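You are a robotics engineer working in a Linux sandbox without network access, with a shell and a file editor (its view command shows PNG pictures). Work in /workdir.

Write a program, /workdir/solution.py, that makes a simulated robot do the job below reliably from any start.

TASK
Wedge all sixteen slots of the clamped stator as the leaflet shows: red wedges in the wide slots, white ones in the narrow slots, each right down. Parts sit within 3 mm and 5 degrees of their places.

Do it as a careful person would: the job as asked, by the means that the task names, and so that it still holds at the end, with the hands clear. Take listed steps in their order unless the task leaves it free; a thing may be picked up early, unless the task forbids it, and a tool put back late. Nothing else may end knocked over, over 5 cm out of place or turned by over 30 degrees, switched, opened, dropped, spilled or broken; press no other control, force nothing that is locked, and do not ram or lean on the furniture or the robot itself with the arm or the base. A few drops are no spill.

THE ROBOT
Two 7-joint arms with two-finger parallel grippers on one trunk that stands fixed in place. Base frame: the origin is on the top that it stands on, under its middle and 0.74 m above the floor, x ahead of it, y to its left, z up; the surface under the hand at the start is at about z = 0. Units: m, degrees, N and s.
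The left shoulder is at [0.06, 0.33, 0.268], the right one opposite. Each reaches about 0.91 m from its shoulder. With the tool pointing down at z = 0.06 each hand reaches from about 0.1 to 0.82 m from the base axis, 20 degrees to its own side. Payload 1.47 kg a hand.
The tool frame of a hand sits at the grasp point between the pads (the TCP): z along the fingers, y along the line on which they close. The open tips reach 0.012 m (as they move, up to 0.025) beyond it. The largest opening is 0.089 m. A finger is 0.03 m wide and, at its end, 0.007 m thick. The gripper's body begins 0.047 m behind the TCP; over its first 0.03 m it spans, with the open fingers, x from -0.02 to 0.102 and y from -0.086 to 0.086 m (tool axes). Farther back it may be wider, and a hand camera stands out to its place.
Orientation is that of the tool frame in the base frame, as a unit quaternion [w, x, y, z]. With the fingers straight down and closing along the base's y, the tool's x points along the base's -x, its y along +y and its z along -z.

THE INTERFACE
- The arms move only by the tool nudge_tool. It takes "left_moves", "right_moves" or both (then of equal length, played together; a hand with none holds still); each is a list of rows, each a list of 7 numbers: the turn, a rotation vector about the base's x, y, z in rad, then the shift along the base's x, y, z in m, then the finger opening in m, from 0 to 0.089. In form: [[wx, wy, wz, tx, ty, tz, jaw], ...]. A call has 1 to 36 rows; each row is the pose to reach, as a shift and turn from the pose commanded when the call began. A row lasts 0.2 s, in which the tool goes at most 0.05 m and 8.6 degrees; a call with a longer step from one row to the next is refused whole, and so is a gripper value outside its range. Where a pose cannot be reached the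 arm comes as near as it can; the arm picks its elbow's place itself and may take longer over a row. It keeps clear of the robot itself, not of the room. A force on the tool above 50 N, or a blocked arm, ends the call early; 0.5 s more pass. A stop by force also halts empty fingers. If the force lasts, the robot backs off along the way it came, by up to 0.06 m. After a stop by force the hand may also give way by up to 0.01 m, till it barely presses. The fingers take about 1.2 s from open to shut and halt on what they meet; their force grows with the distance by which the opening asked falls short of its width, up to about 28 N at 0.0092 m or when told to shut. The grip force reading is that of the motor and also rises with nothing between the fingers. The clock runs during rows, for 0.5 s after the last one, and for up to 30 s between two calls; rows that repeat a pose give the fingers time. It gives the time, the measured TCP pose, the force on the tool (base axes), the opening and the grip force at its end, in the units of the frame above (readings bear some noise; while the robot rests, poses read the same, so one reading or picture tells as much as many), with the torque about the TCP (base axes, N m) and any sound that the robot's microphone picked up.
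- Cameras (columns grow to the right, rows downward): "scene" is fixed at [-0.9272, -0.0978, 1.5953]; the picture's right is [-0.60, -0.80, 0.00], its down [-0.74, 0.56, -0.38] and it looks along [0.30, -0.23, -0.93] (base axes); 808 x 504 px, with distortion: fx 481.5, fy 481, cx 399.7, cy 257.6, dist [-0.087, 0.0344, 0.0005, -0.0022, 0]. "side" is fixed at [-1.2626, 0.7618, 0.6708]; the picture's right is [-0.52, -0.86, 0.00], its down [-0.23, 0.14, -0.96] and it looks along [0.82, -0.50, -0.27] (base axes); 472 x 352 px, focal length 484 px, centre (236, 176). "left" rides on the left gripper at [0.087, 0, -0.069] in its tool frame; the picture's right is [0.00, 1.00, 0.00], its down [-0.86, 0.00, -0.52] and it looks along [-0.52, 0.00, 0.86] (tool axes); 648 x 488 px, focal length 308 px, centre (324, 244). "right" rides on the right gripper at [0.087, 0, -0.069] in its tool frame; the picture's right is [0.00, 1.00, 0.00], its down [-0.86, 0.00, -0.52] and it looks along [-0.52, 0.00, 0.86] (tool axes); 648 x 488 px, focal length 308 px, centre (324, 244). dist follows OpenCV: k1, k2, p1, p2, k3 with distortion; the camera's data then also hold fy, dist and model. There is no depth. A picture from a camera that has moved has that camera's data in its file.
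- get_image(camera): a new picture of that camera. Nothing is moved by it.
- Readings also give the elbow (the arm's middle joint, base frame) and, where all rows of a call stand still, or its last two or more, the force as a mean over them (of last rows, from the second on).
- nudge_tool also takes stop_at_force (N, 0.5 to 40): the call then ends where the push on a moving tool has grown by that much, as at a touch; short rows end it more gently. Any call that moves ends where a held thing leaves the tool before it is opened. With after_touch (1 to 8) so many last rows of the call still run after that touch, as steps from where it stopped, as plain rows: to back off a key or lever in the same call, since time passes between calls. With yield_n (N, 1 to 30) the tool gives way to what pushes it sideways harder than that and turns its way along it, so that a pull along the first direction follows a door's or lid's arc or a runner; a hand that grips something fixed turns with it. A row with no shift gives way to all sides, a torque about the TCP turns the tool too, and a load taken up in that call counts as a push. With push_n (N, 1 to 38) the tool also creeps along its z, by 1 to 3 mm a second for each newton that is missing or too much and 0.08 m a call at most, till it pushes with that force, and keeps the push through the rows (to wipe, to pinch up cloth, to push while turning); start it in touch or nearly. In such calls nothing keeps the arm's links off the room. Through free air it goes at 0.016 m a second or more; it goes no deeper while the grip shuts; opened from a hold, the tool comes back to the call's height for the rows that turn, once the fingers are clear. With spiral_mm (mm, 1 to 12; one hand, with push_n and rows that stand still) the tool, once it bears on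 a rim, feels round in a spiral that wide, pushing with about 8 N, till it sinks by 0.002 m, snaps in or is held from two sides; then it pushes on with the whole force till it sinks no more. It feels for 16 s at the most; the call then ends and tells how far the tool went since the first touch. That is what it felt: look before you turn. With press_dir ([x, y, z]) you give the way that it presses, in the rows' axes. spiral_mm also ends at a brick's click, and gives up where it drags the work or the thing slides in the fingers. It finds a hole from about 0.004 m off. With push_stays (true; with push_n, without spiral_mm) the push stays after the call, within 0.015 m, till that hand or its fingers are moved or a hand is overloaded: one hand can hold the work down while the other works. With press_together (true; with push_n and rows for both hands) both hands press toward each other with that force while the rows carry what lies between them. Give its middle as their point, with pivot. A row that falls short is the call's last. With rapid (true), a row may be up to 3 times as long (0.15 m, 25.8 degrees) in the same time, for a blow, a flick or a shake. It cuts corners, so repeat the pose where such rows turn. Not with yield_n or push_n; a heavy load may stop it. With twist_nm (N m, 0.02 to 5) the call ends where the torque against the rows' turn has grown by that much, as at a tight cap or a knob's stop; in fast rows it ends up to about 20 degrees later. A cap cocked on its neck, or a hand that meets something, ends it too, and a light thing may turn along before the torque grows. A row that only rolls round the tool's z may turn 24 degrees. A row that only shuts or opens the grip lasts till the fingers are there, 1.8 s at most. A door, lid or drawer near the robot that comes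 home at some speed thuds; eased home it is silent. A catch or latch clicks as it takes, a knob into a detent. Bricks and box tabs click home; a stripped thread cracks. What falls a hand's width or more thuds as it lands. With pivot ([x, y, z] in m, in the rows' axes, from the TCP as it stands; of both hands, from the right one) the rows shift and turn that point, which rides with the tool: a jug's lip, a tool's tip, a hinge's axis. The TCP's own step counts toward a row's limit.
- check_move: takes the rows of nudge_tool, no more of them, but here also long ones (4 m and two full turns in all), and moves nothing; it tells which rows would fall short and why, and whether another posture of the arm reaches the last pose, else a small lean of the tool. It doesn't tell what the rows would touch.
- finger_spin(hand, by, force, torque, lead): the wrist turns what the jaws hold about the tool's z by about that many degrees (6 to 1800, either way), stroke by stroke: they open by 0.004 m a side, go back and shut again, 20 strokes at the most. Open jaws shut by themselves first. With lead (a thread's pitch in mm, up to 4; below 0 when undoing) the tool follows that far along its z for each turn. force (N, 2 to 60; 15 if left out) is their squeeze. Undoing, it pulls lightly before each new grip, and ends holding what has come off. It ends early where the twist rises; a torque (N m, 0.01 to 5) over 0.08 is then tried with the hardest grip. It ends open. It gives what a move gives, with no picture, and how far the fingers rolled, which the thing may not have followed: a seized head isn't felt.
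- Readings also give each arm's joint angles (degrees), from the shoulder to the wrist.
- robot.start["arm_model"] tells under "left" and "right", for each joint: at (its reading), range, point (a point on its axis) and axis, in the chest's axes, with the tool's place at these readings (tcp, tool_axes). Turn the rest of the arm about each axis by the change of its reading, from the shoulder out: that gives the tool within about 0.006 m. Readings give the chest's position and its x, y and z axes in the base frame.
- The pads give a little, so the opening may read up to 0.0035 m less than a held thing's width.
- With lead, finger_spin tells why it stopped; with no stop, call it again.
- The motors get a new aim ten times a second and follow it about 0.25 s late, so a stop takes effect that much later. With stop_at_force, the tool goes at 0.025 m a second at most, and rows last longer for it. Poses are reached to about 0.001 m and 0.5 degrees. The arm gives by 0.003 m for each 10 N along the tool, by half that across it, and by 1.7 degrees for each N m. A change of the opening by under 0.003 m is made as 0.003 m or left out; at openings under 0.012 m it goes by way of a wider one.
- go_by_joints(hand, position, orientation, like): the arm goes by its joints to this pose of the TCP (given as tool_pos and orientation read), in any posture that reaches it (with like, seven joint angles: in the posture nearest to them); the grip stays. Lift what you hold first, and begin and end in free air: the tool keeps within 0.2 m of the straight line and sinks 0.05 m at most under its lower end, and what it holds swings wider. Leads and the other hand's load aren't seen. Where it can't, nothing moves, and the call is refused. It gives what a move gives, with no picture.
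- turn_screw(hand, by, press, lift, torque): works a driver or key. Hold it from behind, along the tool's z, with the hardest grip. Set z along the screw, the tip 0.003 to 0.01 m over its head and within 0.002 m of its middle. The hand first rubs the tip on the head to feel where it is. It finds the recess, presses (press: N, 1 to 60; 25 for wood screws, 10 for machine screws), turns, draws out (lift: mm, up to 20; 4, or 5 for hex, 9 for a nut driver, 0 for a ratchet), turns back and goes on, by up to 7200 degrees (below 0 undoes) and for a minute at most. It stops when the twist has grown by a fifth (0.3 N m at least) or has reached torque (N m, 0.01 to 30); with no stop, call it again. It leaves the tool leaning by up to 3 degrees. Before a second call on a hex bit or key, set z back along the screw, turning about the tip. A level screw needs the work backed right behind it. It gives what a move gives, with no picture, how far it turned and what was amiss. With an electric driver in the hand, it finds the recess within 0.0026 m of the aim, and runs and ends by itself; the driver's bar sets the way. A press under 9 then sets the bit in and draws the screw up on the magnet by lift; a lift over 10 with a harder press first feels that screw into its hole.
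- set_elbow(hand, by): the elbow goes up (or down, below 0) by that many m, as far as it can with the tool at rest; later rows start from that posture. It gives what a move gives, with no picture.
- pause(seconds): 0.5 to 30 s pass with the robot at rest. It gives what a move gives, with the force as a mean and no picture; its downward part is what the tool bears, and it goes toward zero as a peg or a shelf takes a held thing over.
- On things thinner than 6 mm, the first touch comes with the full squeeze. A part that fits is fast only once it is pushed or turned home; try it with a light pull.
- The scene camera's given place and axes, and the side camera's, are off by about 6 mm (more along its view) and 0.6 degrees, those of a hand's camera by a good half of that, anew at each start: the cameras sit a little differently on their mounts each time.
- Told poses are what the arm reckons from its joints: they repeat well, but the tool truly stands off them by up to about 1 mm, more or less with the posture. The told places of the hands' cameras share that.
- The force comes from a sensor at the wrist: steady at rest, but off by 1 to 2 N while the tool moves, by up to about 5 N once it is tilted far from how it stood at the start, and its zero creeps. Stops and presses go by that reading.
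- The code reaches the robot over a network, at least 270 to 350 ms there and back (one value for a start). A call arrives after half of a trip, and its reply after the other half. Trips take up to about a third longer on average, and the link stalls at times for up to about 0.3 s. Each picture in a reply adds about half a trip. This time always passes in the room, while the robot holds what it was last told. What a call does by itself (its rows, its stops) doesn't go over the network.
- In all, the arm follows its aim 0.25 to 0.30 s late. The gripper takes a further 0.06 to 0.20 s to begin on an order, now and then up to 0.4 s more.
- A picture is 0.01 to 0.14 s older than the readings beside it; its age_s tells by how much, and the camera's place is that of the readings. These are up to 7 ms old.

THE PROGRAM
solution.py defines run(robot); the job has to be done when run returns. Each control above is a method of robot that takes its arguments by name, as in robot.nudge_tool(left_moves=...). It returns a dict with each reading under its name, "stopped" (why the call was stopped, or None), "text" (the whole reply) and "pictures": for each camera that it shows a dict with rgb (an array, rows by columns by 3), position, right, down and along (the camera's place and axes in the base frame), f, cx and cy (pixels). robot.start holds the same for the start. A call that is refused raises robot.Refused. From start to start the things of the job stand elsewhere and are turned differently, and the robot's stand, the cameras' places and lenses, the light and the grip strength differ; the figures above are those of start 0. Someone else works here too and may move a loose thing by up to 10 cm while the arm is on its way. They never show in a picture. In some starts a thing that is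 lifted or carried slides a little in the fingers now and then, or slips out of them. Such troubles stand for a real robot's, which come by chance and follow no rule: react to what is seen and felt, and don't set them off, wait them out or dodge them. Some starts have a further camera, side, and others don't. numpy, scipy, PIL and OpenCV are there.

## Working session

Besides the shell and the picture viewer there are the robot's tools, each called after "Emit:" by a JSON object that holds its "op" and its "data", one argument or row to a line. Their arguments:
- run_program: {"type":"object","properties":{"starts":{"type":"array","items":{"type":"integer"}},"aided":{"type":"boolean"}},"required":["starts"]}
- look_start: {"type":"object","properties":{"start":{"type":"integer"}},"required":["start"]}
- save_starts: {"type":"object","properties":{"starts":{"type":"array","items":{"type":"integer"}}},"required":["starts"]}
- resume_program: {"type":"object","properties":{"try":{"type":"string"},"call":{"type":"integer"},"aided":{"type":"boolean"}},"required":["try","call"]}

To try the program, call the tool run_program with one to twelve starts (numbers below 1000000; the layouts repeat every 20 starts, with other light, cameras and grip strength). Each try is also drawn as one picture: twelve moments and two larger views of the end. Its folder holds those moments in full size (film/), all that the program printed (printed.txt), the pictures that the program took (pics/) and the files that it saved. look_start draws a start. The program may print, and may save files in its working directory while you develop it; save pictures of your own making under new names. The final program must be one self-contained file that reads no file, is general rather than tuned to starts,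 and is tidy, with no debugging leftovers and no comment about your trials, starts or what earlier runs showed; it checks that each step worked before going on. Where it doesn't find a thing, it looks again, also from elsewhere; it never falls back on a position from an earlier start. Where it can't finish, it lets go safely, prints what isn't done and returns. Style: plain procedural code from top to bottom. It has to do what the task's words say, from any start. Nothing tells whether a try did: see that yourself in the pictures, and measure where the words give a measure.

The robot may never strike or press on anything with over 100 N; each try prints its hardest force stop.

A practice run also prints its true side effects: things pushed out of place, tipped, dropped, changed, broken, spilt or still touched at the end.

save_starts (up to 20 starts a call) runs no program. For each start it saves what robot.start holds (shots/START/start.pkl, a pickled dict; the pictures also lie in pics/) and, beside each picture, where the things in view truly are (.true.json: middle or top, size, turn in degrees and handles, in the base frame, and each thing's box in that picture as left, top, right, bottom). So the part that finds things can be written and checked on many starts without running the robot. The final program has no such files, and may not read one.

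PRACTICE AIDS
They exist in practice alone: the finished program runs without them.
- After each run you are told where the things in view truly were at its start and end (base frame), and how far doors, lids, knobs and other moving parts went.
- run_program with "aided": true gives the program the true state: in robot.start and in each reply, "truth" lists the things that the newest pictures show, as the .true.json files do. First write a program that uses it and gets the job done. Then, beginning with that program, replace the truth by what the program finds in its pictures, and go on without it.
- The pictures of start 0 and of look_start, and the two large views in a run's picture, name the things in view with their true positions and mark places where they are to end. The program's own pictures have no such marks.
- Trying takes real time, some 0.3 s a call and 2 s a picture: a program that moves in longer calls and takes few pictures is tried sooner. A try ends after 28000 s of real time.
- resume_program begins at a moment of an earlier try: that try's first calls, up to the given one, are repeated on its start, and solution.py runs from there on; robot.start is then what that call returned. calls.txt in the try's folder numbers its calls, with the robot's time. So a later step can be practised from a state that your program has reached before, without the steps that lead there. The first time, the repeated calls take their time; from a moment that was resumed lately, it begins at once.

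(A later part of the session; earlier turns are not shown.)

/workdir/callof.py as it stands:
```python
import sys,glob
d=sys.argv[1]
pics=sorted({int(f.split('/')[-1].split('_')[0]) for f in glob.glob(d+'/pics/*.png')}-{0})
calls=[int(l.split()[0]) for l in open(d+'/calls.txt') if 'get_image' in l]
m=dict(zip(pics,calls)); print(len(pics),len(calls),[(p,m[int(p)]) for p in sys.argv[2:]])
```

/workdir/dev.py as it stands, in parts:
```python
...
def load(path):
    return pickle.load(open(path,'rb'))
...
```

```bash
cd /workdir && ./dg2 037_start63 150 | tail -70
```

```text
DROP red .74 [.3163 .0202 .16 ]
truth [([.275,.032,.02],91.0)]
plan [.2416 .0325 .0182] .018 .013 
lay_down -> None
truth [([.191,-.004,.002],30.0)]
plan [ .1825 .0119 -1.046 ] .018 -.005 
hand_over -> None
DROP red .4 [.2888 .0435 .16 ]
truth [([.269,.078,.02],142.0),]
plan [.2871 .1009 4.0583] .018 .013 
lay_down -> None
truth [([.19,-.004,.002],-150.0),]
plan [ .1821 .0123 -1.0486] .018 -.005 
hand_over -> None
DROP red .39 [.272 .0744 .16 ]
truth [([.294,.107,.02],-58.0),]
plan [.3105 .1172 3.7044] .018 .013 
hand_over -> None
DROP white .64 [ .321 -.0757 .16 ]
truth [([.308,-.111,.043],-60.0,22)]
plan_drag -> (([ .2966,-.1153,. ]),(.0301),([-.0346,-.02 ,. ]))
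truth [([.308,-.11,.043],-30.0,22)]
plan_drag -> (([ .2951,-.1165,.3491]),(.0303),([-.0346,-.02 ,. ]))
truth [([.31,-.109,.043],-11.0,18)]
plan_drag -> (([ .2952,-.1168,.3491]),(.0304),([-.0346,-.02 ,. ]))
truth [([.311,-.108,.043],.0,15)]
plan_drag -> None
truth [([.311,-.108,.043],.0,15),]
truth [([.311,-.108,.043],.0,15)]
DROP white .42 [ .2759 -.1615 .16 ]
truth [([.311,-.108,.043],.0,15),([.297,-.151,.002],81.0)]
DROP white .51 [ .2881 -.1433 .16 ]
truth [([.307,-.183,.003],-113.0),([.311,-.108,.043],.0,15),([.297,-.151,.002],81.0)]
plan_drag -> (([ .2902,-.1564,.6981]),(.0014),([ .0433,-.025 ,. ]))
truth [([.311,-.19,.003],22.0),([.311,-.108,.043],.0,15),([.339,-.175,.002],80.0)]
plan [ .3564 -.1772 2.9717] .016 -.005 
hand_over -> None
truth [([.311,-.19,.003],22.0),([.311,-.108,.043],.0,15),]
truth [([.311,-.19,.003],22.0),]
truth [([.311,-.19,.003],22.0),([.311,-.108,.043],.0,15),]
truth [([.311,-.19,.003],22.0),]
truth [([.311,-.19,.003],22.0),([.311,-.108,.043],.0,15),]
plan_drag -> (([ .2992,-.1712,1.2217]),(.0014),([.05,. ,. ]))
truth [([.331,-.192,.003],140.0),([.311,-.108,.043],.0,15),]
plan [ .3563 -.2043 2.6247] .016 -.005 
lay_down -> None
truth [([.246,-.209,.021],174.0),([.311,-.108,.043],.0,15),]
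truth [([.246,-.209,.021],174.0),]
truth [([.246,-.209,.021],174.0),([.311,-.108,.043],.0,15),]
truth [([.246,-.209,.021],174.0),]
truth [([.246,-.209,.021],174.0),([.311,-.108,.043],.0,15),]
plan [ .2377 -.224 1.0469] .016 .013 
hand_over -> None
truth [([.311,-.108,.043],.0,15),]
9  plan_drag -> None
PRINT All eight red wedges are in and down.
PRINT Not done: 1 of the white wedges.
```

```bash
cd /workdir && grep -n -B6 -A3 "Trouble" runs/037_start65/log.txt | cut -c1-220
```

```text
480-343 902.8 nudge r travel<pick_up<pick_up [0.1892, 0.2002, 0.1595] F [0.0, 0.8, 0.2] w 0.0177 [74, 18, 1, 105, 0, 56, -72]  
481-344 908.8 nudge r pick_up<pick_up<fetch_stray [0.1897, 0.2006, 0.0431] F [0.0, 0.8, 0.9] w 0.0177 [75, 29, 1, 110, 0, 40, -72] stopped in row 26 (right hand): the force on the tool changed by as much as was asked; th
482-345 910.9 nudge r pick_up<pick_up<fetch_stray [0.1897, 0.2006, 0.043] F [0.0, 0.8, 0.2] w 0.0083 [75, 29, 1, 110, 0, 40, -72]  
483-346 912.9 nudge r pick_up<pick_up<fetch_stray [0.1896, 0.2014, 0.0633] F [0.1, 0.5, 0.3] w 0.0083 [75, 26, 1, 109, 0, 43, -72]  
484-347 915.4 nudge r pick_up<pick_up<fetch_stray [0.1896, 0.2008, 0.1605] F [-0.1, 1.0, 0.5] w 0.0083 [73, 18, 2, 105, -1, 56, -72]  
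485-348 916.4 nudge r travel<hand_over [0.1892, 0.2006, 0.1705] F [0.0, 0.8, 0.5] w 0.0083 [73, 17, 2, 104, -1, 58, -72]  right hand out of reach, approached as far as the arm can: row 1 (row 1: the arm would meet the ot
486:PRINT Trouble: the right arm was stopped on its way (out of reach)
487-349 917.5 nudge r swing<unpark<take_over [0.1894, 0.2007, 0.1709] F [0.1, 0.7, 0.4] w 0.0083 [73, 17, 2, 104, -1, 58, -72]  right hand out of reach, approached as far as the arm can: row 1 (row 1: the arm would meet 
488-350 920.7 go_by r swing<unpark<take_over<wedge_slots [0.4904, -0.329, 0.3995] F [0.0, 0.7, 0.3] w 0.0083 [1, -7, -1, 96, 0, 90, -119]  
489-351 926.1 nudge r travel<take_over<wedge_slots [0.3247, 0.01, 0.1808] F [-0.1, 0.6, 0.1] w 0.0083 [27, -4, 24, 130, 2, 54, -129]  
```

```bash
cd /workdir && grep -n "plan_drag -> None" runs/037_start63/log.txt | head -3; awk 'NR>=1' runs/037_start63/log.txt | grep -n -B8 "plan_drag -> None" | head -30 | cut -c1-200; cat mont.py; ls runs/037_start63/pics | wc -l
```

```text
847:       plan_drag -> None
1448:       plan_drag -> None
1642:       plan_drag -> None
839-      truth [('wide', [0.318, -0.077, 0.052], -11.0, 179), ('wide', [0.318, -0.003, 0.052], 12.0, 179), ('narr', [0.311, -0.108, 0.043], 0.0, 15)]
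840-586 1551.1 nudge l travel<look_round<fetch_stray [0.3105, -0.1079, 0.1803] F [-1.1, -1.5, -0.5] w 0.0887 [30, 11, 31, 113, -6, 57, -24]  
841-587 image left look_round<fetch_stray
842-      truth [('wide', [0.318, -0.077, 0.052], -11.0, 179), ('wide', [0.318, -0.003, 0.052], 12.0, 179), ('narr', [0.311, -0.108, 0.043], 0.0, 15)]
843-588 1554.9 nudge l travel<look_round<fetch_stray [0.3103, -0.1083, 0.1801] F [-0.8, -1.4, -0.7] w 0.0887 [34, 10, 26, 113, -5, 57, 29]  
844-589 image left look_round<fetch_stray
845-      truth [('wide', [0.318, -0.077, 0.052], -11.0, 179), ('wide', [0.318, -0.003, 0.052], 12.0, 179), ('narr', [0.311, -0.108, 0.043], 0.0, 15)]
846-       spot [(0.72, [0.311, -0.108, 0.043, -0.021, 0.227, 0.974]), (0.72, [0.311, -0.108, 0.043, -0.021, 0.232, 0.972])]
847:       plan_drag -> None
--
1440-      truth [('wide', [0.318, -0.076, 0.052], -11.0, 180), ('narr', [0.294, -0.061, 0.052], 122.0, 180), ('wide', [0.318, -0.003, 0.052], 11.0, 180), ('narr', [0.311, -0.108, 0.043], 0.0, 15), ('
1441-980 2615.4 nudge l travel<look_round<fetch_stray [0.3107, -0.1072, 0.1796] F [-2.0, -0.9, -0.8] w 0.0887 [29, 10, 31, 114, -6, 56, -24]  
1442-981 image left look_round<fetch_stray
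1443-      truth [('wide', [0.318, -0.076, 0.052], -11.0, 180), ('narr', [0.294, -0.061, 0.052], 122.0, 180), ('wide', [0.318, -0.003, 0.052], 11.0, 180), ('narr', [0.311, -0.108, 0.043], 0.0, 15), ('
1444-982 2619.1 nudge l travel<look_round<fetch_stray [0.3102, -0.1072, 0.1795] F [-2.0, -1.2, -0.8] w 0.0887 [34, 10, 27, 114, -5, 56, 29]  
1445-983 image left look_round<fetch_stray
1446-      truth [('wide', [0.318, -0.076, 0.052], -11.0, 180), ('narr', [0.294, -0.061, 0.052], 122.0, 180), ('wide', [0.318, -0.003, 0.052], 11.0, 180), ('narr', [0.311, -0.108, 0.043], 0.0, 15), ('
1447-       spot [(0.72, [0.311, -0.108, 0.043, -0.024, 0.224, 0.974]), (0.72, [0.311, -0.108, 0.043, -0.025, 0.22, 0.975])]
1448:       plan_drag -> None
--
1634-      truth [('wide', [0.318, -0.076, 0.052], -11.0, 180), ('narr', [0.294, -0.061, 0.052], 122.0, 180), ('wide', [0.318, -0.003, 0.052], 11.0, 180), ('narr', [0.311, -0.108, 0.043], 0.0, 15), ('
1635-1096 2912.1 nudge l travel<look_round<fetch_stray [0.3109, -0.108, 0.1803] F [-2.0, -1.3, -1.0] w 0.0887 [41, 9, 19, 113, -3, 56, -26]  
1636-1097 image left look_round<fetch_stray
1637-      truth [('wide', [0.318, -0.076, 0.052], -11.0, 180), ('narr', [0.294, -0.061, 0.052], 122.0, 180), ('wide', [0.318, -0.003, 0.052], 11.0, 180), ('narr', [0.311, -0.108, 0.043], 0.0, 15), ('
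1638-1098 2915.5 nudge l travel<look_round<fetch_stray [0.3106, -0.1081, 0.1798] F [-1.7, -1.1, -1.0] w 0.0887 [45, 9, 15, 113, -3, 56, 28]  
1639-1099 image left look_round<fetch_stray
1640-      truth [('wide', [0.318, -0.076, 0.052], -11.0, 180), ('narr', [0.294, -0.061, 0.052], 122.0, 180), ('wide', [0.318, -0.003, 0.052], 11.0, 180), ('narr', [0.311, -0.108, 0.043], 0.0, 15), ('
1641-       spot [(0.72, [0.311, -0.108, 0.043, -0.033, 0.212, 0.977]), (0.72, [0.311, -0.108, 0.043, -0.031, 0.22, 0.975])]
1642:       plan_drag -> None
--
import sys,cv2,numpy as np
d=sys.argv[1]; names=sys.argv[2:]
import glob
ims=[]
for n in names:
    f=glob.glob(f'{d}/pics/{int(n):03d}_*.png')[0]
    im=cv2.imread(f); im=cv2.resize(im,(486,366),interpolation=cv2.INTER_AREA); cv2.putText(im,n,(5,22),0,0.8,(0,255,255),2); ims.append(im)
while len(ims)%4: ims.append(0*ims[0])
cv2.imwrite('m.png',np.vstack([np.hstack(ims[i:i+4]) for i in range(0,len(ims),4)]))
1474
```

```bash
cd /workdir && cat > shw.py <<'E'
import pickle,sys,cv2,numpy as np
d=sys.argv[1]; ims=[]
for n in sys.argv[2:]:
    p=pickle.load(open(f'{d}/v{int(n):04d}.pkl','rb'))[0]
    ims.append(cv2.cvtColor(np.asarray(p['rgb']),cv2.COLOR_RGB2BGR))
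while len(ims)%2: ims.append(0*ims[0])
cv2.imwrite('m.png',np.vstack([np.hstack(ims[i:i+2]) for i in range(0,len(ims),2)]))
E
python3 shw.py runs/037_start63 583 585 587 589
```

```text
(no output)
```

View /workdir/m.png

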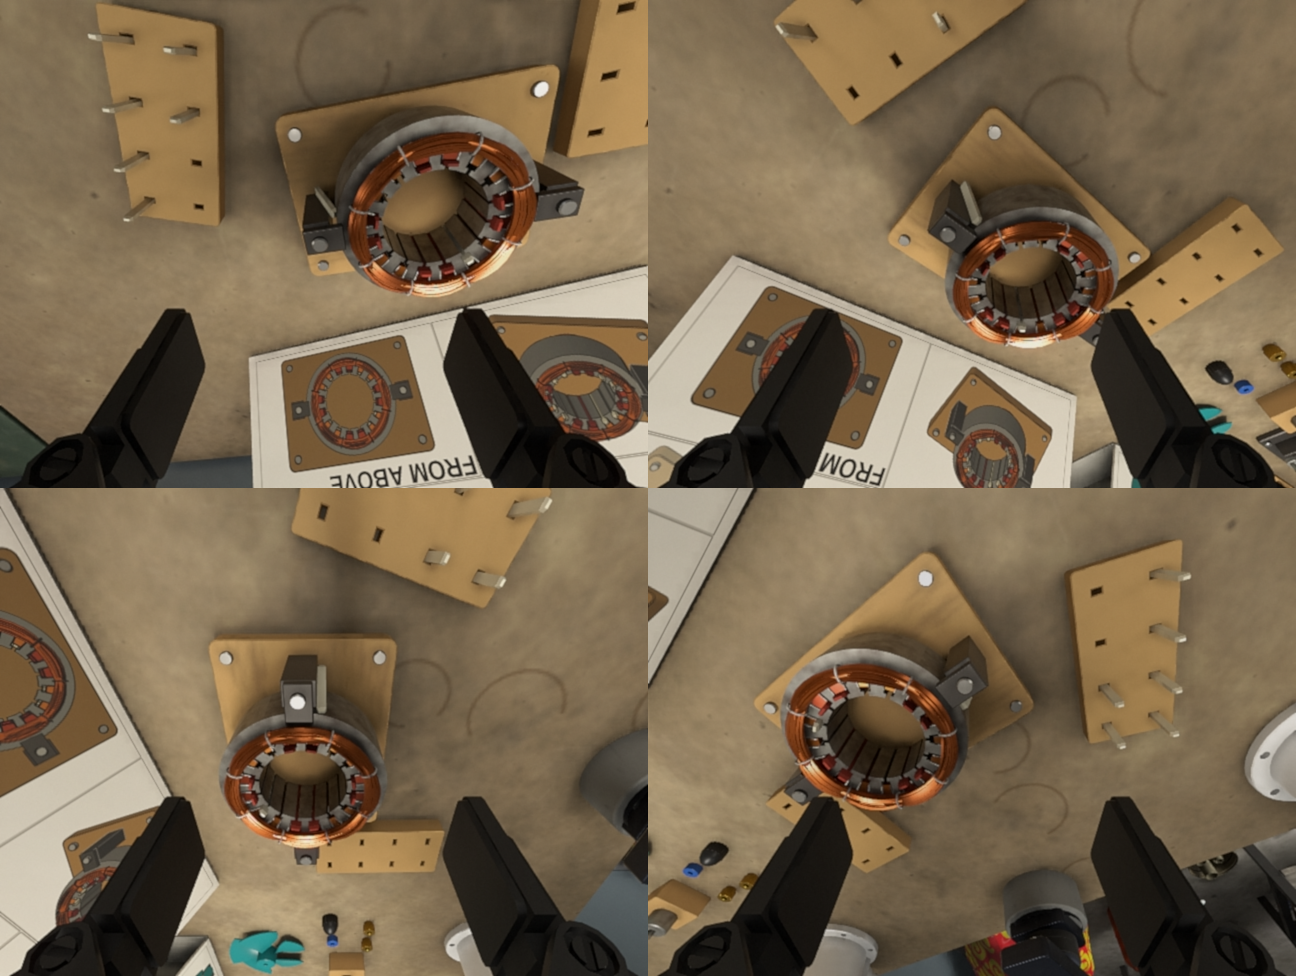

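```bash
cd /workdir && cp main.py solution.py && python3 -m py_compile solution.py && cmp main.py solution.py
```

```text
(no output)
```

Emit:
{"op": "run_program", "data": {
  "starts": [120,121,122,123,124,125,126,127,128,129]
}}

```text
start 120: the program ran to its end; ended at 722 s after 274 calls; force stops 0; side effects: none; picture: runs/038_start120/film.png
truly, at the start (base frame, m): wide wedge middle [0.19, 0.153, 0.026], turned -94.0 degrees; wide wedge middle [0.187, 0.115, 0.026], turned -94.0 degrees; narrow wedge middle [0.207, -0.216, 0.026], turned -112.0 degrees; narrow wedge middle [0.193, -0.251, 0.026], turned -112.0 degrees; wide wedge middle [0.225, 0.15, 0.026], turned -94.0 degrees; wide wedge middle [0.223, 0.112, 0.026], turned -94.0 degrees; narrow wedge middle [0.241, -0.229, 0.026], turned -112.0 degrees; narrow wedge middle [0.227, -0.264, 0.026], turned -112.0 degrees; wide wedge middle [0.261, 0.148, 0.026], turned -94.0 degrees; wide wedge middle [0.259, 0.11, 0.026], turned -94.0 degrees; narrow wedge middle [0.274, -0.242, 0.026], turned -112.0 degrees; narrow wedge middle [0.26, -0.278, 0.026], turned -112.0 degrees; wide wedge middle [0.297, 0.145, 0.026], turned -94.0 degrees; wide wedge middle [0.295, 0.107, 0.026], turned -94.0 degrees; narrow wedge middle [0.308, -0.255, 0.026], turned -112.0 degrees; narrow wedge middle [0.294, -0.291, 0.026], turned -112.0 degrees
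truly, at the end (base frame, m): wide wedge middle [0.312, -0.097, 0.052], turned -101.0 degrees; wide wedge middle [0.268, -0.126, 0.052], turned -11.0 degrees; narrow wedge middle [0.254, -0.121, 0.052], turned 146.0 degrees; narrow wedge middle [0.306, -0.111, 0.052], turned 56.0 degrees; wide wedge middle [0.283, -0.126, 0.052], turned 11.0 degrees; wide wedge middle [0.239, -0.083, 0.052], turned -101.0 degrees; narrow wedge middle [0.244, -0.069, 0.052], turned -124.0 degrees; narrow wedge middle [0.296, -0.121, 0.052], turned -146.0 degrees; wide wedge middle [0.239, -0.097, 0.052], turned -79.0 degrees; wide wedge middle [0.268, -0.053, 0.052], turned 11.0 degrees; narrow wedge middle [0.254, -0.059, 0.052], turned -146.0 degrees; narrow wedge middle [0.244, -0.11, 0.052], turned -56.0 degrees; wide wedge middle [0.282, -0.053, 0.052], turned -11.0 degrees; wide wedge middle [0.312, -0.083, 0.052], turned -79.0 degrees; narrow wedge middle [0.306, -0.069, 0.052], turned -56.0 degrees; narrow wedge middle [0.296, -0.059, 0.052], turned -34.0 degrees
All eight red wedges are in and down.
All eight white wedges are in and down.

start 121: the program ran to its end; ended at 741 s after 277 calls; force stops 0; side effects: none; picture: runs/038_start121/film.png
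truly, at the start (base frame, m): wide wedge middle [0.257, 0.187, 0.026], turned -109.0 degrees; wide wedge middle [0.245, 0.151, 0.026], turned -109.0 degrees; wide wedge middle [0.291, 0.176, 0.026], turned -109.0 degrees; wide wedge middle [0.279, 0.14, 0.026], turned -109.0 degrees; wide wedge middle [0.325, 0.164, 0.026], turned -109.0 degrees; wide wedge middle [0.313, 0.128, 0.026], turned -109.0 degrees; wide wedge middle [0.359, 0.153, 0.026], turned -109.0 degrees; wide wedge middle [0.347, 0.117, 0.026], turned -109.0 degrees; narrow wedge middle [0.272, -0.249, 0.026], turned -127.0 degrees; stator leaflet middle [0.462, -0.157, 0.133], turned -89.0 degrees; wide wedge block middle [0.302, 0.152, 0.009], turned -109.0 degrees; narrow wedge block middle [0.217, -0.232, 0.009], turned -127.0 degrees; spinner nut middle [0.252, 0.272, 0.012], turned -90.0 degrees; small thumb nut middle [0.195, 0.287, 0.007], turned -90.0 degrees; fan impeller middle [0.352, 0.365, 0.011], turned -90.0 degrees; drive collar middle [0.248, 0.33, 0.005], turned -90.0 degrees
truly, at the end (base frame, m): wide wedge middle [0.311, -0.047, 0.052], turned -101.0 degrees; wide wedge middle [0.283, -0.076, 0.052], turned 11.0 degrees; narrow wedge middle [0.244, -0.061, 0.052], turned 124.0 degrees; narrow wedge middle [0.306, -0.061, 0.052], turned 56.0 degrees; wide wedge middle [0.268, -0.076, 0.052], turned -11.0 degrees; wide wedge middle [0.239, -0.047, 0.052], turned -79.0 degrees; narrow wedge middle [0.254, -0.009, 0.052], turned 34.0 degrees; narrow wedge middle [0.296, -0.071, 0.052], turned 34.0 degrees; wide wedge middle [0.239, -0.032, 0.052], turned -101.0 degrees; wide wedge middle [0.268, -0.003, 0.052], turned 11.0 degrees; narrow wedge middle [0.296, -0.009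, 0.052], turned -34.0 degrees; narrow wedge middle [0.254, -0.071, 0.052], turned 146.0 degrees; wide wedge middle [0.282, -0.003, 0.052], turned -11.0 degrees; wide wedge middle [0.312, -0.033, 0.052], turned -79.0 degrees; narrow wedge middle [0.306, -0.019, 0.052], turned -56.0 degrees; narrow wedge middle [0.244, -0.019, 0.052], turned -124.0 degrees
All eight red wedges are in and down.
All eight white wedges are in and down.

start 122: the program ran to its end; ended at 744 s after 278 calls; force stops 0; side effects: none; picture: runs/038_start122/film.png
truly, at the start (base frame, m): wide wedge middle [0.169, 0.203, 0.026], turned -117.0 degrees; wide wedge middle [0.152, 0.169, 0.026], turned -117.0 degrees; wide wedge middle [0.201, 0.187, 0.026], turned -117.0 degrees; wide wedge middle [0.184, 0.153, 0.026], turned -117.0 degrees; wide wedge middle [0.234, 0.171, 0.026], turned -117.0 degrees; wide wedge middle [0.216, 0.137, 0.026], turned -117.0 degrees; wide wedge middle [0.266, 0.155, 0.026], turned -117.0 degrees; wide wedge middle [0.249, 0.121, 0.026], turned -117.0 degrees; narrow wedge middle [0.245, -0.201, 0.026], turned -83.0 degrees; narrow wedge middle [0.25, -0.239, 0.026], turned -83.0 degrees; stator leaflet middle [0.509, -0.143, 0.133], turned -88.0 degrees; narrow wedge block middle [0.194, -0.227, 0.009], turned -83.0 degrees; wide wedge block middle [0.209, 0.162, 0.009], turned -117.0 degrees; spinner nut middle [0.252, 0.272, 0.012], turned -90.0 degrees
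truly, at the end (base frame, m): wide wedge middle [0.312, -0.047, 0.052], turned -101.0 degrees; wide wedge middle [0.282, -0.076, 0.052], turned 11.0 degrees; narrow wedge middle [0.296, -0.071, 0.052], turned -146.0 degrees; narrow wedge middle [0.306, -0.061, 0.052], turned -124.0 degrees; wide wedge middle [0.268, -0.076, 0.052], turned -11.0 degrees; wide wedge middle [0.238, -0.047, 0.052], turned -79.0 degrees; narrow wedge middle [0.244, -0.061, 0.052], turned -56.0 degrees; narrow wedge middle [0.254, -0.071, 0.052], turned -34.0 degrees; wide wedge middle [0.239, -0.033, 0.052], turned -101.0 degrees; wide wedge middle [0.268, -0.004, 0.052], turned 11.0 degrees; narrow wedge middle [0.254, -0.009, 0.052], turned -146.0 degrees; narrow wedge middle [0.244, -0.019, 0.052], turned -124.0 degrees; wide wedge middle [0.282, -0.003, 0.052], turned -11.0 degrees; wide wedge middle [0.311, -0.033, 0.052], turned -79.0 degrees; narrow wedge middle [0.306, -0.019, 0.052], turned -56.0 degrees; narrow wedge middle [0.296, -0.009, 0.052], turned -34.0 degrees
All eight red wedges are in and down.
All eight white wedges are in and down.

start 123: the program ran to its end; ended at 718 s after 274 calls; force stops 0; side effects: none; picture: runs/038_start123/film.png
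truly, at the start (base frame, m): wide wedge middle [0.194, 0.122, 0.026], turned -89.0 degrees; wide wedge middle [0.195, 0.084, 0.026], turned -89.0 degrees; narrow wedge middle [0.209, -0.175, 0.026], turned -109.0 degrees; narrow wedge middle [0.196, -0.211, 0.026], turned -109.0 degrees; wide wedge middle [0.23, 0.123, 0.026], turned -89.0 degrees; wide wedge middle [0.231, 0.085, 0.026], turned -89.0 degrees; narrow wedge middle [0.243, -0.187, 0.026], turned -109.0 degrees; wide wedge middle [0.266, 0.124, 0.026], turned -89.0 degrees; wide wedge middle [0.267, 0.086, 0.026], turned -89.0 degrees; narrow wedge middle [0.277, -0.199, 0.026], turned -109.0 degrees; narrow wedge middle [0.264, -0.235, 0.026], turned -109.0 degrees; wide wedge middle [0.302, 0.125, 0.026], turned -89.0 degrees; wide wedge middle [0.303, 0.087, 0.026], turned -89.0 degrees; narrow wedge middle [0.311, -0.211, 0.026], turned -109.0 degrees; narrow wedge middle [0.298, -0.247, 0.026], turned -109.0 degrees; stator leaflet middle [0.572, -0.011, 0.133], turned -82.0 degrees
truly, at the end (base frame, m): wide wedge middle [0.362, -0.047, 0.052], turned -101.0 degrees; wide wedge middle [0.318, -0.076, 0.052], turned -11.0 degrees; narrow wedge middle [0.304, -0.071, 0.052], turned -34.0 degrees; narrow wedge middle [0.356, -0.06, 0.052], turned 56.0 degrees; wide wedge middle [0.332, -0.077, 0.052], turned 12.0 degrees; wide wedge middle [0.289, -0.033, 0.052], turned -101.0 degrees; narrow wedge middle [0.294, -0.019, 0.052], turned -124.0 degrees; narrow wedge middle [0.346, -0.071, 0.052], turned -146.0 degrees; wide wedge middle [0.289, -0.047, 0.052], turned -79.0 degrees; wide wedge middle [0.332, -0.003, 0.052], turned -11.0 degrees; narrow wedge middle [0.346, -0.009, 0.052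], turned -34.0 degrees; narrow wedge middle [0.294, -0.061, 0.052], turned -56.0 degrees; wide wedge middle [0.318, -0.003, 0.052], turned 11.0 degrees; wide wedge middle [0.361, -0.032, 0.052], turned -79.0 degrees; narrow wedge middle [0.356, -0.019, 0.052], turned -56.0 degrees; narrow wedge middle [0.304, -0.009, 0.052], turned -146.0 degrees
All eight red wedges are in and down.
All eight white wedges are in and down.

start 124: the program ran to its end; ended at 783 s after 284 calls; force stops 0; side effects: none; picture: runs/038_start124/film.png
truly, at the start (base frame, m): wide wedge middle [0.201, 0.287, 0.026], turned -117.0 degrees; wide wedge middle [0.183, 0.253, 0.026], turned -117.0 degrees; wide wedge middle [0.233, 0.27, 0.026], turned -117.0 degrees; wide wedge middle [0.215, 0.236, 0.026], turned -117.0 degrees; wide wedge middle [0.265, 0.254, 0.026], turned -117.0 degrees; wide wedge middle [0.247, 0.22, 0.026], turned -117.0 degrees; narrow wedge middle [0.237, -0.149, 0.026], turned -117.0 degrees; narrow wedge middle [0.22, -0.183, 0.026], turned -117.0 degrees; fan impeller middle [0.302, 0.465, 0.011], turned -90.0 degrees; stator leaflet middle [0.444, 0.109, 0.133], turned -103.0 degrees; spinner nut middle [0.202, 0.372, 0.012], turned -90.0 degrees; fan motor leaflet middle [0.484, 0.63, 0.133], turned -90.0 degrees; drive collar middle [0.198, 0.43, 0.005], turned -90.0 degrees; wide wedge block middle [0.208, 0.261, 0.009], turned -117.0 degrees; motor rotor middle [0.175, 0.505, 0.065], turned -90.0 degrees; small thumb nut middle [0.145, 0.387, 0.007], turned -90.0 degrees
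truly, at the end (base frame, m): wide wedge middle [0.232, 0.024, 0.052], turned 11.0 degrees; wide wedge middle [0.262, 0.052, 0.052], turned -101.0 degrees; narrow wedge middle [0.204, 0.091, 0.052], turned -146.0 degrees; narrow wedge middle [0.246, 0.029, 0.052], turned 34.0 degrees; wide wedge middle [0.189, 0.053, 0.052], turned -79.0 degrees; wide wedge middle [0.218, 0.023, 0.052], turned -11.0 degrees; narrow wedge middle [0.194, 0.081, 0.052], turned -124.0 degrees; narrow wedge middle [0.256, 0.039, 0.052], turned 56.0 degrees; wide wedge middle [0.218, 0.096, 0.052], turned 11.0 degrees; wide wedge middle [0.189, 0.067, 0.052], turned -101.0 degrees; narrow wedge middle [0.246, 0.091, 0.052], turned -34.0 degrees; narrow wedge middle [0.205, 0.029, 0.052], turned -34.0 degrees; wide wedge middle [0.261, 0.067, 0.052], turned -79.0 degrees; wide wedge middle [0.232, 0.096, 0.052], turned -11.0 degrees; narrow wedge middle [0.256, 0.081, 0.052], turned -56.0 degrees; narrow wedge middle [0.194, 0.039, 0.052], turned -56.0 degrees
All eight red wedges are in and down.
All eight white wedges are in and down.

start 125: the program ran to its end; ended at 1363 s after 512 calls; force stops 0; side effects: none; picture: runs/038_start125/film.png
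truly, at the start (base frame, m): narrow wedge middle [0.331, -0.162, 0.026], turned -86.0 degrees; narrow wedge middle [0.333, -0.2, 0.026], turned -86.0 degrees; narrow wedge middle [0.366, -0.159, 0.026], turned -86.0 degrees; narrow wedge middle [0.369, -0.197, 0.026], turned -86.0 degrees; narrow wedge middle [0.402, -0.157, 0.026], turned -86.0 degrees; narrow wedge middle [0.405, -0.195, 0.026], turned -86.0 degrees; wide wedge middle [0.254, 0.219, 0.026], turned -79.0 degrees; wide wedge middle [0.261, 0.181, 0.026], turned -79.0 degrees; narrow wedge middle [0.438, -0.154, 0.026], turned -86.0 degrees; narrow wedge middle [0.441, -0.192, 0.026], turned -86.0 degrees; spinner nut middle [0.302, 0.322, 0.012], turned -90.0 degrees; stator leaflet middle [0.597, -0.039, 0.133], turned -85.0 degrees; narrow wedge block middle [0.386, -0.177, 0.009], turned -86.0 degrees; fan impeller middle [0.402, 0.415, 0.011], turned -90.0 degrees; drive collar middle [0.298, 0.38, 0.005], turned -90.0 degrees; small thumb nut middle [0.245, 0.337, 0.007], turned -90.0 degrees
truly, at the end (base frame, m): wide wedge middle [0.318, -0.026, 0.052], turned 169.0 degrees; wide wedge middle [0.333, -0.026, 0.052], turned -169.0 degrees; narrow wedge middle [0.356, -0.011, 0.052], turned -124.0 degrees; narrow wedge middle [0.356, 0.031, 0.052], turned -56.0 degrees; wide wedge middle [0.362, 0.003, 0.052], turned 79.0 degrees; wide wedge middle [0.289, 0.017, 0.052], turned -101.0 degrees; narrow wedge middle [0.304, -0.021, 0.052], turned -33.0 degrees; narrow wedge middle [0.346, -0.021, 0.052], turned -146.0 degrees; wide wedge middle [0.289, 0.003, 0.052], turned -78.0 degrees; wide wedge middle [0.332, 0.047, 0.052], turned -11.0 degrees; narrow wedge middle [0.294, 0.031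, 0.052], turned -124.0 degrees; narrow wedge middle [0.294, -0.011, 0.052], turned -56.0 degrees; wide wedge middle [0.318, 0.047, 0.052], turned 11.0 degrees; wide wedge middle [0.361, 0.018, 0.052], turned -79.0 degrees; narrow wedge middle [0.346, 0.041, 0.052], turned 146.0 degrees; narrow wedge middle [0.304, 0.041, 0.052], turned -146.0 degrees
All eight red wedges are in and down.
All eight white wedges are in and down.

start 126: the program ran to its end; ended at 878 s after 335 calls; force stops 0; side effects: none; picture: runs/038_start126/film.png
truly, at the start (base frame, m): wide wedge middle [0.261, 0.22, 0.026], turned -99.0 degrees; wide wedge middle [0.256, 0.183, 0.026], turned -99.0 degrees; wide wedge middle [0.297, 0.215, 0.026], turned -99.0 degrees; wide wedge middle [0.291, 0.177, 0.026], turned -99.0 degrees; wide wedge middle [0.332, 0.209, 0.026], turned -99.0 degrees; wide wedge middle [0.327, 0.172, 0.026], turned -99.0 degrees; wide wedge middle [0.368, 0.204, 0.026], turned -99.0 degrees; wide wedge middle [0.362, 0.167, 0.026], turned -99.0 degrees; narrow wedge middle [0.269, -0.115, 0.026], turned -99.0 degrees; narrow wedge middle [0.263, -0.153, 0.026], turned -99.0 degrees; wide wedge block middle [0.312, 0.193, 0.009], turned -99.0 degrees; stator leaflet middle [0.553, 0.013, 0.133], turned -82.0 degrees; spinner nut middle [0.302, 0.322, 0.012], turned -90.0 degrees; narrow wedge block middle [0.213, -0.126, 0.009], turned -99.0 degrees; fan impeller middle [0.402, 0.415, 0.011], turned -90.0 degrees; drive collar middle [0.298, 0.38, 0.005], turned -90.0 degrees
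truly, at the end (base frame, m): wide wedge middle [0.362, 0.003, 0.052], turned -101.0 degrees; wide wedge middle [0.332, -0.026, 0.052], turned 11.0 degrees; narrow wedge middle [0.294, -0.01, 0.052], turned -56.0 degrees; narrow wedge middle [0.304, -0.021, 0.052], turned -34.0 degrees; wide wedge middle [0.318, -0.026, 0.052], turned -11.0 degrees; wide wedge middle [0.289, 0.003, 0.052], turned -79.0 degrees; narrow wedge middle [0.294, 0.031, 0.052], turned -124.0 degrees; narrow wedge middle [0.356, -0.01, 0.052], turned -124.0 degrees; wide wedge middle [0.289, 0.017, 0.052], turned -101.0 degrees; wide wedge middle [0.318, 0.047, 0.052], turned 11.0 degrees; narrow wedge middle [0.346, 0.041, 0.052], turned -34.0 degrees; narrow wedge middle [0.346, -0.021, 0.052], turned -146.0 degrees; wide wedge middle [0.332, 0.047, 0.052], turned -11.0 degrees; wide wedge middle [0.361, 0.018, 0.052], turned -79.0 degrees; narrow wedge middle [0.356, 0.031, 0.052], turned -56.0 degrees; narrow wedge middle [0.304, 0.041, 0.052], turned -146.0 degrees
All eight red wedges are in and down.
All eight white wedges are in and down.

start 127: the program ran to its end; ended at 1249 s after 463 calls; force stops 0; side effects: none; picture: runs/038_start127/film.png
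truly, at the start (base frame, m): wide wedge middle [0.237, 0.189, 0.026], turned -78.0 degrees; wide wedge middle [0.272, 0.196, 0.026], turned -78.0 degrees; wide wedge middle [0.307, 0.203, 0.026], turned -78.0 degrees; wide wedge middle [0.335, 0.247, 0.026], turned -78.0 degrees; wide wedge middle [0.343, 0.21, 0.026], turned -78.0 degrees; stator leaflet middle [0.524, -0.1, 0.133], turned -91.0 degrees; wide wedge block middle [0.286, 0.218, 0.009], turned -78.0 degrees; spinner nut middle [0.302, 0.322, 0.012], turned -90.0 degrees; fan impeller middle [0.402, 0.415, 0.011], turned -90.0 degrees; motor rotor middle [0.275, 0.455, 0.065], turned -90.0 degrees; narrow wedge block middle [0.208, -0.149, 0.009], turned -98.0 degrees; rotor block middle [0.275, 0.455, 0.013], turned -90.0 degrees; fan motor leaflet middle [0.583, 0.58, 0.133], turned -90.0 degrees
truly, at the end (base frame, m): wide wedge middle [0.361, 0.003, 0.052], turned -101.0 degrees; wide wedge middle [0.332, -0.026, 0.052], turned 11.0 degrees; narrow wedge middle [0.294, -0.011, 0.052], turned -57.0 degrees; narrow wedge middle [0.356, -0.01, 0.052], turned 56.0 degrees; wide wedge middle [0.318, -0.027, 0.052], turned -12.0 degrees; wide wedge middle [0.289, 0.003, 0.052], turned -79.0 degrees; narrow wedge middle [0.294, 0.031, 0.052], turned -124.0 degrees; narrow wedge middle [0.346, -0.021, 0.052], turned -146.0 degrees; wide wedge middle [0.289, 0.017, 0.052], turned -101.0 degrees; wide wedge middle [0.318, 0.046, 0.052], turned 11.0 degrees; narrow wedge middle [0.346, 0.041, 0.052], turned -34.0 degrees; narrow wedge middle [0.304, -0.021, 0.052], turned -34.0 degrees; wide wedge middle [0.332, 0.047, 0.052], turned -11.0 degrees; wide wedge middle [0.362, 0.017, 0.052], turned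 -79.0 degrees; narrow wedge middle [0.356, 0.031, 0.052], turned -56.0 degrees; narrow wedge middle [0.304, 0.041, 0.052], turned -146.0 degrees
All eight red wedges are in and down.
All eight white wedges are in and down.

start 128: the program ran to its end; ended at 724 s after 273 calls; force stops 0; side effects: none; picture: runs/038_start128/film.png
truly, at the start (base frame, m): narrow wedge middle [0.233, -0.189, 0.026], turned -66.0 degrees; narrow wedge middle [0.248, -0.224, 0.026], turned -66.0 degrees; wide wedge middle [0.225, 0.201, 0.026], turned -83.0 degrees; wide wedge middle [0.23, 0.163, 0.026], turned -83.0 degrees; narrow wedge middle [0.266, -0.175, 0.026], turned -66.0 degrees; narrow wedge middle [0.281, -0.209, 0.026], turned -66.0 degrees; wide wedge middle [0.261, 0.205, 0.026], turned -83.0 degrees; wide wedge middle [0.266, 0.168, 0.026], turned -83.0 degrees; narrow wedge middle [0.299, -0.16, 0.026], turned -66.0 degrees; narrow wedge middle [0.314, -0.195, 0.026], turned -66.0 degrees; wide wedge middle [0.296, 0.21, 0.026], turned -83.0 degrees; wide wedge middle [0.301, 0.172, 0.026], turned -83.0 degrees; narrow wedge middle [0.332, -0.145, 0.026], turned -66.0 degrees; narrow wedge middle [0.347, -0.18, 0.026], turned -66.0 degrees; stator leaflet middle [0.546, 0.065, 0.133], turned -86.0 degrees; narrow wedge block middle [0.29, -0.185, 0.009], turned -66.0 degrees
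truly, at the end (base frame, m): wide wedge middle [0.362, 0.003, 0.052], turned -101.0 degrees; wide wedge middle [0.318, -0.026, 0.052], turned -11.0 degrees; narrow wedge middle [0.346, -0.021, 0.052], turned -146.0 degrees; narrow wedge middle [0.356, -0.011, 0.052], turned -124.0 degrees; wide wedge middle [0.332, -0.026, 0.052], turned 11.0 degrees; wide wedge middle [0.289, 0.017, 0.052], turned -101.0 degrees; narrow wedge middle [0.294, -0.011, 0.052], turned -56.0 degrees; narrow wedge middle [0.304, -0.021, 0.052], turned -34.0 degrees; wide wedge middle [0.289, 0.003, 0.052], turned -79.0 degrees; wide wedge middle [0.318, 0.046, 0.052], turned 11.0 degrees; narrow wedge middle [0.305, 0.041, 0.052], turned -146.0 degrees; narrow wedge middle [0.294, 0.031, 0.052], turned -124.0 degrees; wide wedge middle [0.332, 0.047, 0.052], turned -11.0 degrees; wide wedge middle [0.361, 0.017, 0.052], turned -79.0 degrees; narrow wedge middle [0.356, 0.031, 0.052], turned -56.0 degrees; narrow wedge middle [0.346, 0.041, 0.052], turned -34.0 degrees
All eight red wedges are in and down.
All eight white wedges are in and down.

start 129: the program ran to its end; ended at 767 s after 279 calls; force stops 0; side effects: none; picture: runs/038_start129/film.png
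truly, at the start (base frame, m): narrow wedge middle [0.269, -0.225, 0.026], turned -71.0 degrees; narrow wedge middle [0.303, -0.214, 0.026], turned -71.0 degrees; narrow wedge middle [0.316, -0.25, 0.026], turned -71.0 degrees; narrow wedge middle [0.337, -0.202, 0.026], turned -71.0 degrees; narrow wedge middle [0.35, -0.238, 0.026], turned -71.0 degrees; narrow wedge middle [0.371, -0.19, 0.026], turned -71.0 degrees; narrow wedge middle [0.384, -0.226, 0.026], turned -71.0 degrees; stator leaflet middle [0.532, 0.036, 0.133], turned -95.0 degrees; narrow wedge block middle [0.327, -0.226, 0.009], turned -71.0 degrees; spinner nut middle [0.302, 0.272, 0.012], turned -90.0 degrees; wide wedge block middle [0.18, 0.126, 0.009], turned -126.0 degrees; small thumb nut middle [0.245, 0.287, 0.007], turned -90.0 degrees; drive collar middle [0.298, 0.33, 0.005], turned -90.0 degrees; fan impeller middle [0.402, 0.365, 0.011], turned -90.0 degrees; small thumb nut middle [0.245, 0.335, 0.007], turned -90.0 degrees; motor rotor middle [0.275, 0.405, 0.065], turned -90.0 degrees
truly, at the end (base frame, m): wide wedge middle [0.362, -0.047, 0.052], turned -101.0 degrees; wide wedge middle [0.333, -0.076, 0.052], turned 11.0 degrees; narrow wedge middle [0.346, -0.071, 0.052], turned -146.0 degrees; narrow wedge middle [0.356, -0.061, 0.052], turned -124.0 degrees; wide wedge middle [0.318, -0.076, 0.052], turned -11.0 degrees; wide wedge middle [0.289, -0.047, 0.052], turned -79.0 degrees; narrow wedge middle [0.294, -0.061, 0.052], turned -56.0 degrees; narrow wedge middle [0.305, -0.071, 0.052], turned -34.0 degrees; wide wedge middle [0.288, -0.033, 0.052], turned -101.0 degrees; wide wedge middle [0.318, -0.004, 0.052], turned 11.0 degrees; narrow wedge middle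 [0.304, -0.009, 0.052], turned -147.0 degrees; narrow wedge middle [0.294, -0.019, 0.052], turned -124.0 degrees; wide wedge middle [0.332, -0.003, 0.052], turned -11.0 degrees; wide wedge middle [0.362, -0.033, 0.052], turned -79.0 degrees; narrow wedge middle [0.356, -0.019, 0.052], turned -56.0 degrees; narrow wedge middle [0.346, -0.009, 0.052], turned -34.0 degrees
All eight red wedges are in and down.
All eight white wedges are in and down.
```

```bash
cd /workdir && for s in 120 121 122 123 124 125 126 127 128 129; do echo "== $s"; python3 sq_.py runs/038_start$s | cut -c1-900; cat runs/038_start$s/printed.txt; done; cat sq_.py
```

```text
== 120
 7lo 10ro 15lF 17lI 20lo 22lF 25lI 27lI 30lo 32lo 42rF 44rI 47ro 49rF 52rI 54ro 57ro 59ro 64rP 70rI 77rP 83rI 90rP 96rI 102rP 108rI 114rP 120rI 126rP 132rI 138rP 144rI 150rP 156rI 189rF 200lP 205lI 211lP 216lI 222lP 227lI 233lP 238lI 244lP 249lI 255lP 260lI 266lP 271lI 278lP 284lI 316lF
All eight red wedges are in and down.
All eight white wedges are in and down.
== 121
 8ro 10lo 16lF 18lI 21lo 23lF 26lI 28lo 31lo 33lo 43rF 45ro 48ro 50rF 53ro 55ro 58ro 60ro 65rP 71rI 78rP 85rI 91rP 98rI 104rP 110rI 116rP 122rI 128rP 134rI 140rP 146rI 152rP 158rI 190rF 202lP 207lI 213lP 218lI 224lP 231lI 236lP 242lI 248lP 254lI 259lP 265lI 270lP 277lI 283lP 290lI 321lF
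All eight red wedges are in and down.
All eight white wedges are in and down.
== 122
 8lo 10ro 16lF 18lo 21lo 23lF 26lI 28lI 31lo 33lo 43rF 45ro 48ro 50rF 53ro 55ro 58ro 60ro 65rP 71rI 78rP 84rI 91rP 97rI 103rP 109rI 115rP 121rI 128rP 134rI 140rP 145rI 151rP 157rI 190rF 201lP 208lP 213lI 219lP 224lI 230lP 235lI 241lP 246lI 252lP 257lI 263lP 268lI 274lP 279lI 284lP 290lI 321lF
All eight red wedges are in and down.
All eight white wedges are in and down.
== 123
 8ro 10lo 16lF 18lI 21lo 23lF 26lI 28lI 31lo 33lo 43rF 45ro 48ro 50rF 53ro 55ro 58ro 60ro 65rP 71rI 78rP 85rI 91rP 98rI 104rP 110rI 116rP 122rI 128rP 134rI 140rP 146rI 152rP 158rI 191rF 202lP 207lI 213lP 218lI 224lP 229lI 235lP 240lI 246lP 251lI 257lP 262lI 268lP 273lI 280lP 286lI 317lF
All eight red wedges are in and down.
All eight white wedges are in and down.
== 124
 8ro 11lo 16lF 19lI 22lo 24lF 27lI 29lI 32lo 34lo 44rF 46ro 49ro 51rF 54ro 56ro 59ro 61ro 66rP 73rP 80rI 86rP 93rI 99rP 106rI 115rP 120rI 127rP 132rI 138rP 144rI 150rP 156rI 162rP 168rI 201rL 213lP 218lI 224lP 229lI 235lP 240lI 245lP 251lI 256lP 262lI 267lP 273lI 278lP 285lI 291lP 298lI 329lF
All eight red wedges are in and down.
All eight white wedges are in and down.
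== 125
 7lo 10ro 15lF 17lI 20lo 22lF 25lI 27lI 30lo 32lo 42rF 44ro 47ro 49rF 52ro 54ro 57ro 59ro 64rP 70rI 77rP 84rI 90rP 97rI 103rP 109rI 116rP 121rI 129rP 136rP 142rP 149rF 151rL....... 194lI 210rP 215rI 221rP 228rI 259rF 269lP 275lP 281lP 286lF 288lL........................... 353lF 355lL....... 378lF 381lL....... 407lF 409lL... 426rL... 457lI 463lP 468lP 473lI 478lP 483lI 489lP 494lI 499lP 504lI 510lP 515lI 520lP 525lI 530lP 536lI 566lF
All eight red wedges are in and down.
All eight white wedges are in and down.
== 126
 8ro 10lo 15lF 18lI 21lo 23lF 26lI 28lI 31lo 33lo 43rF 45ro 48ro 50rF 53ro 55ro 58ro 60ro 65rP 71rI 78rP 85rI 91rP 98rI 104rP 110rI 116rP 122rI 128rP 134rI 140rP 146rI 152rP 158rI 191rF 202lP 207lI 213lP 218lP 224lI 229lP 235lI 240lP 246lI 251lP 257lI 262lP 269lP 274lP 279lF 281lL....... 321rI 335lP 341lI 346lP 351lI 382lF
All eight red wedges are in and down.
All eight white wedges are in and down.
== 127
 8ro 10lo 16lF 18lI 21lo 23lF 26lI 28lI 31lo 33lo 43rF 45ro 48ro 50rF 53ro 55ro 58ro 60ro 65rP 71rI 78rP 84rI 91rP 97rI 103rP 109rI 115rP 121rI 127rP 133rI 139rP 145rI 151rP 157rI 190rF 201lP 206lI 212lP 217lI 223lP 228lI 234lP 239lI 245lP 251lP 257lP 262lF 264lL........... 296lF 298lL....... 321lF 323lL....... 345lF 347lL....... 369lP 375lI 381lP 386lI 393lP 399lI 404lF 406lL....... 435lF 437lL....... 477rI 516lF
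All eight red wedges are in and down.
All eight white wedges are in and down.
== 128
 8ro 10lo 16lF 18lI 21lo 23lF 26lI 28lo 31lo 33lo 43rF 45rI 48ro 50rF 53rI 55ro 58ro 60ro 65rP 71rI 78rP 84rI 91rP 97rI 103rP 109rI 115rP 121rI 127rP 133rI 139rP 145rI 151rP 157rI 190rF 201lP 206lI 212lP 217lI 223lP 228lI 234lP 239lI 245lP 250lI 256lP 261lI 267lP 272lI 278lP 283lI 315lF
All eight red wedges are in and down.
All eight white wedges are in and down.
== 129
 8lo 10ro 16lF 18lI 21lo 23lF 26lI 28lI 31lo 33lo 43rF 45ro 48ro 50rF 53ro 55ro 58ro 60ro 65rP 71rI 78rP 84rI 91rP 97rI 103rP 109rI 116rP 121rI 128rP 134rI 140rP 145rI 151rP 157rI 190rF 201lP 204lo 206lo 209lP 215lI 220lP 226lI 231lP 237lI 242lP 248lI 253lP 258lI 264lP 269lI 275lP 280lI 285lP 291lI 322lF
All eight red wedges are in and down.
All eight white wedges are in and down.
import sys,glob,json,numpy as np
from scipy.spatial.transform import Rotation
d=sys.argv[1]
out=[]
for f in sorted(glob.glob(d+'/pics/*.json'),key=lambda f:int(f.split('/')[-1].split('_')[0])):
    n,c=f.split('/')[-1][:-5].split('_')[:2]
    if int(n)==0: continue
    j=json.load(open(f)); z=j['position'][2]
    k='P' if abs(z-0.169)<0.003 else 'I' if abs(z-0.215)<0.006 else 'L' if abs(z-0.249)<0.003 else 'F' if abs(z-0.253)<0.002 else 'o'
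    out.append((int(n),c[0],k))
s='';last=None
for n,c,k in out:
    if (c,k)!=last or k!='L': s+=f' {n}{c}{k}'
    else: s+='.'
    last=(c,k)
print(s)
```

View /workdir/runs/038_start125/film.png

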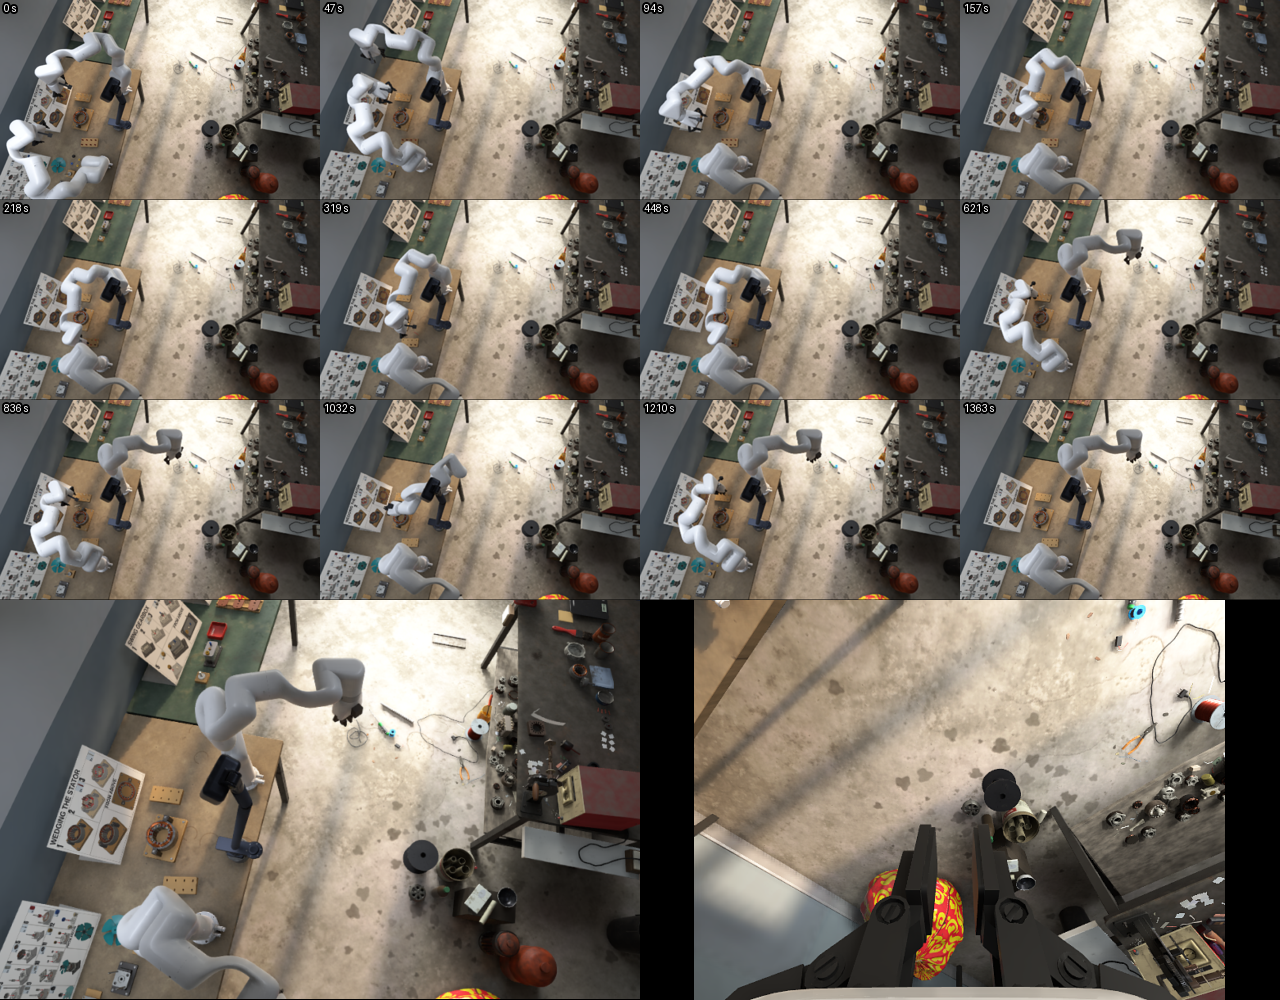

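```bash
cd /workdir && ls runs/038_start127/pics | grep png | sed -n '55,130p' | tr '\n' ' '; echo; sed -n '1,3p' runs/038_start127/calls.txt | cut -c1-300; python3 callof.py runs/038_start127 262; python3 callof.py runs/038_start127 404
```

```text
271_left.png 273_left.png 275_left.png 277_left.png 279_left.png 282_left.png 284_left.png 286_left.png 288_left.png 296_left.png 298_left.png 300_left.png 302_left.png 304_left.png 306_left.png 309_left.png 311_left.png 313_left.png 321_left.png 323_left.png 325_left.png 327_left.png 329_left.png 331_left.png 333_left.png 335_left.png 337_left.png 345_left.png 347_left.png 349_left.png 351_left.png 353_left.png 356_left.png 358_left.png 360_left.png 362_left.png 369_left.png 375_left.png 381_left.png 386_left.png 393_left.png 399_left.png 404_left.png 406_left.png 409_left.png 411_left.png 413_left.png 415_left.png 417_left.png 419_left.png 421_left.png 435_left.png 437_left.png 439_left.png 441_left.png 443_left.png 445_left.png 448_left.png 450_left.png 452_left.png 477_right.png 516_left.png 
1 1.6 s nudge_tool
2 4.3 s go_by_joints
3 6.0 s nudge_tool
112 112 [('262', 220)]
112 112 [('404', 353)]
```

```bash
cd /workdir && python3 mont.py runs/038_start127 245 251 257 262 282 284 286 288 306 313 337 362 404 415 445 477
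```

```text
(no output)
```

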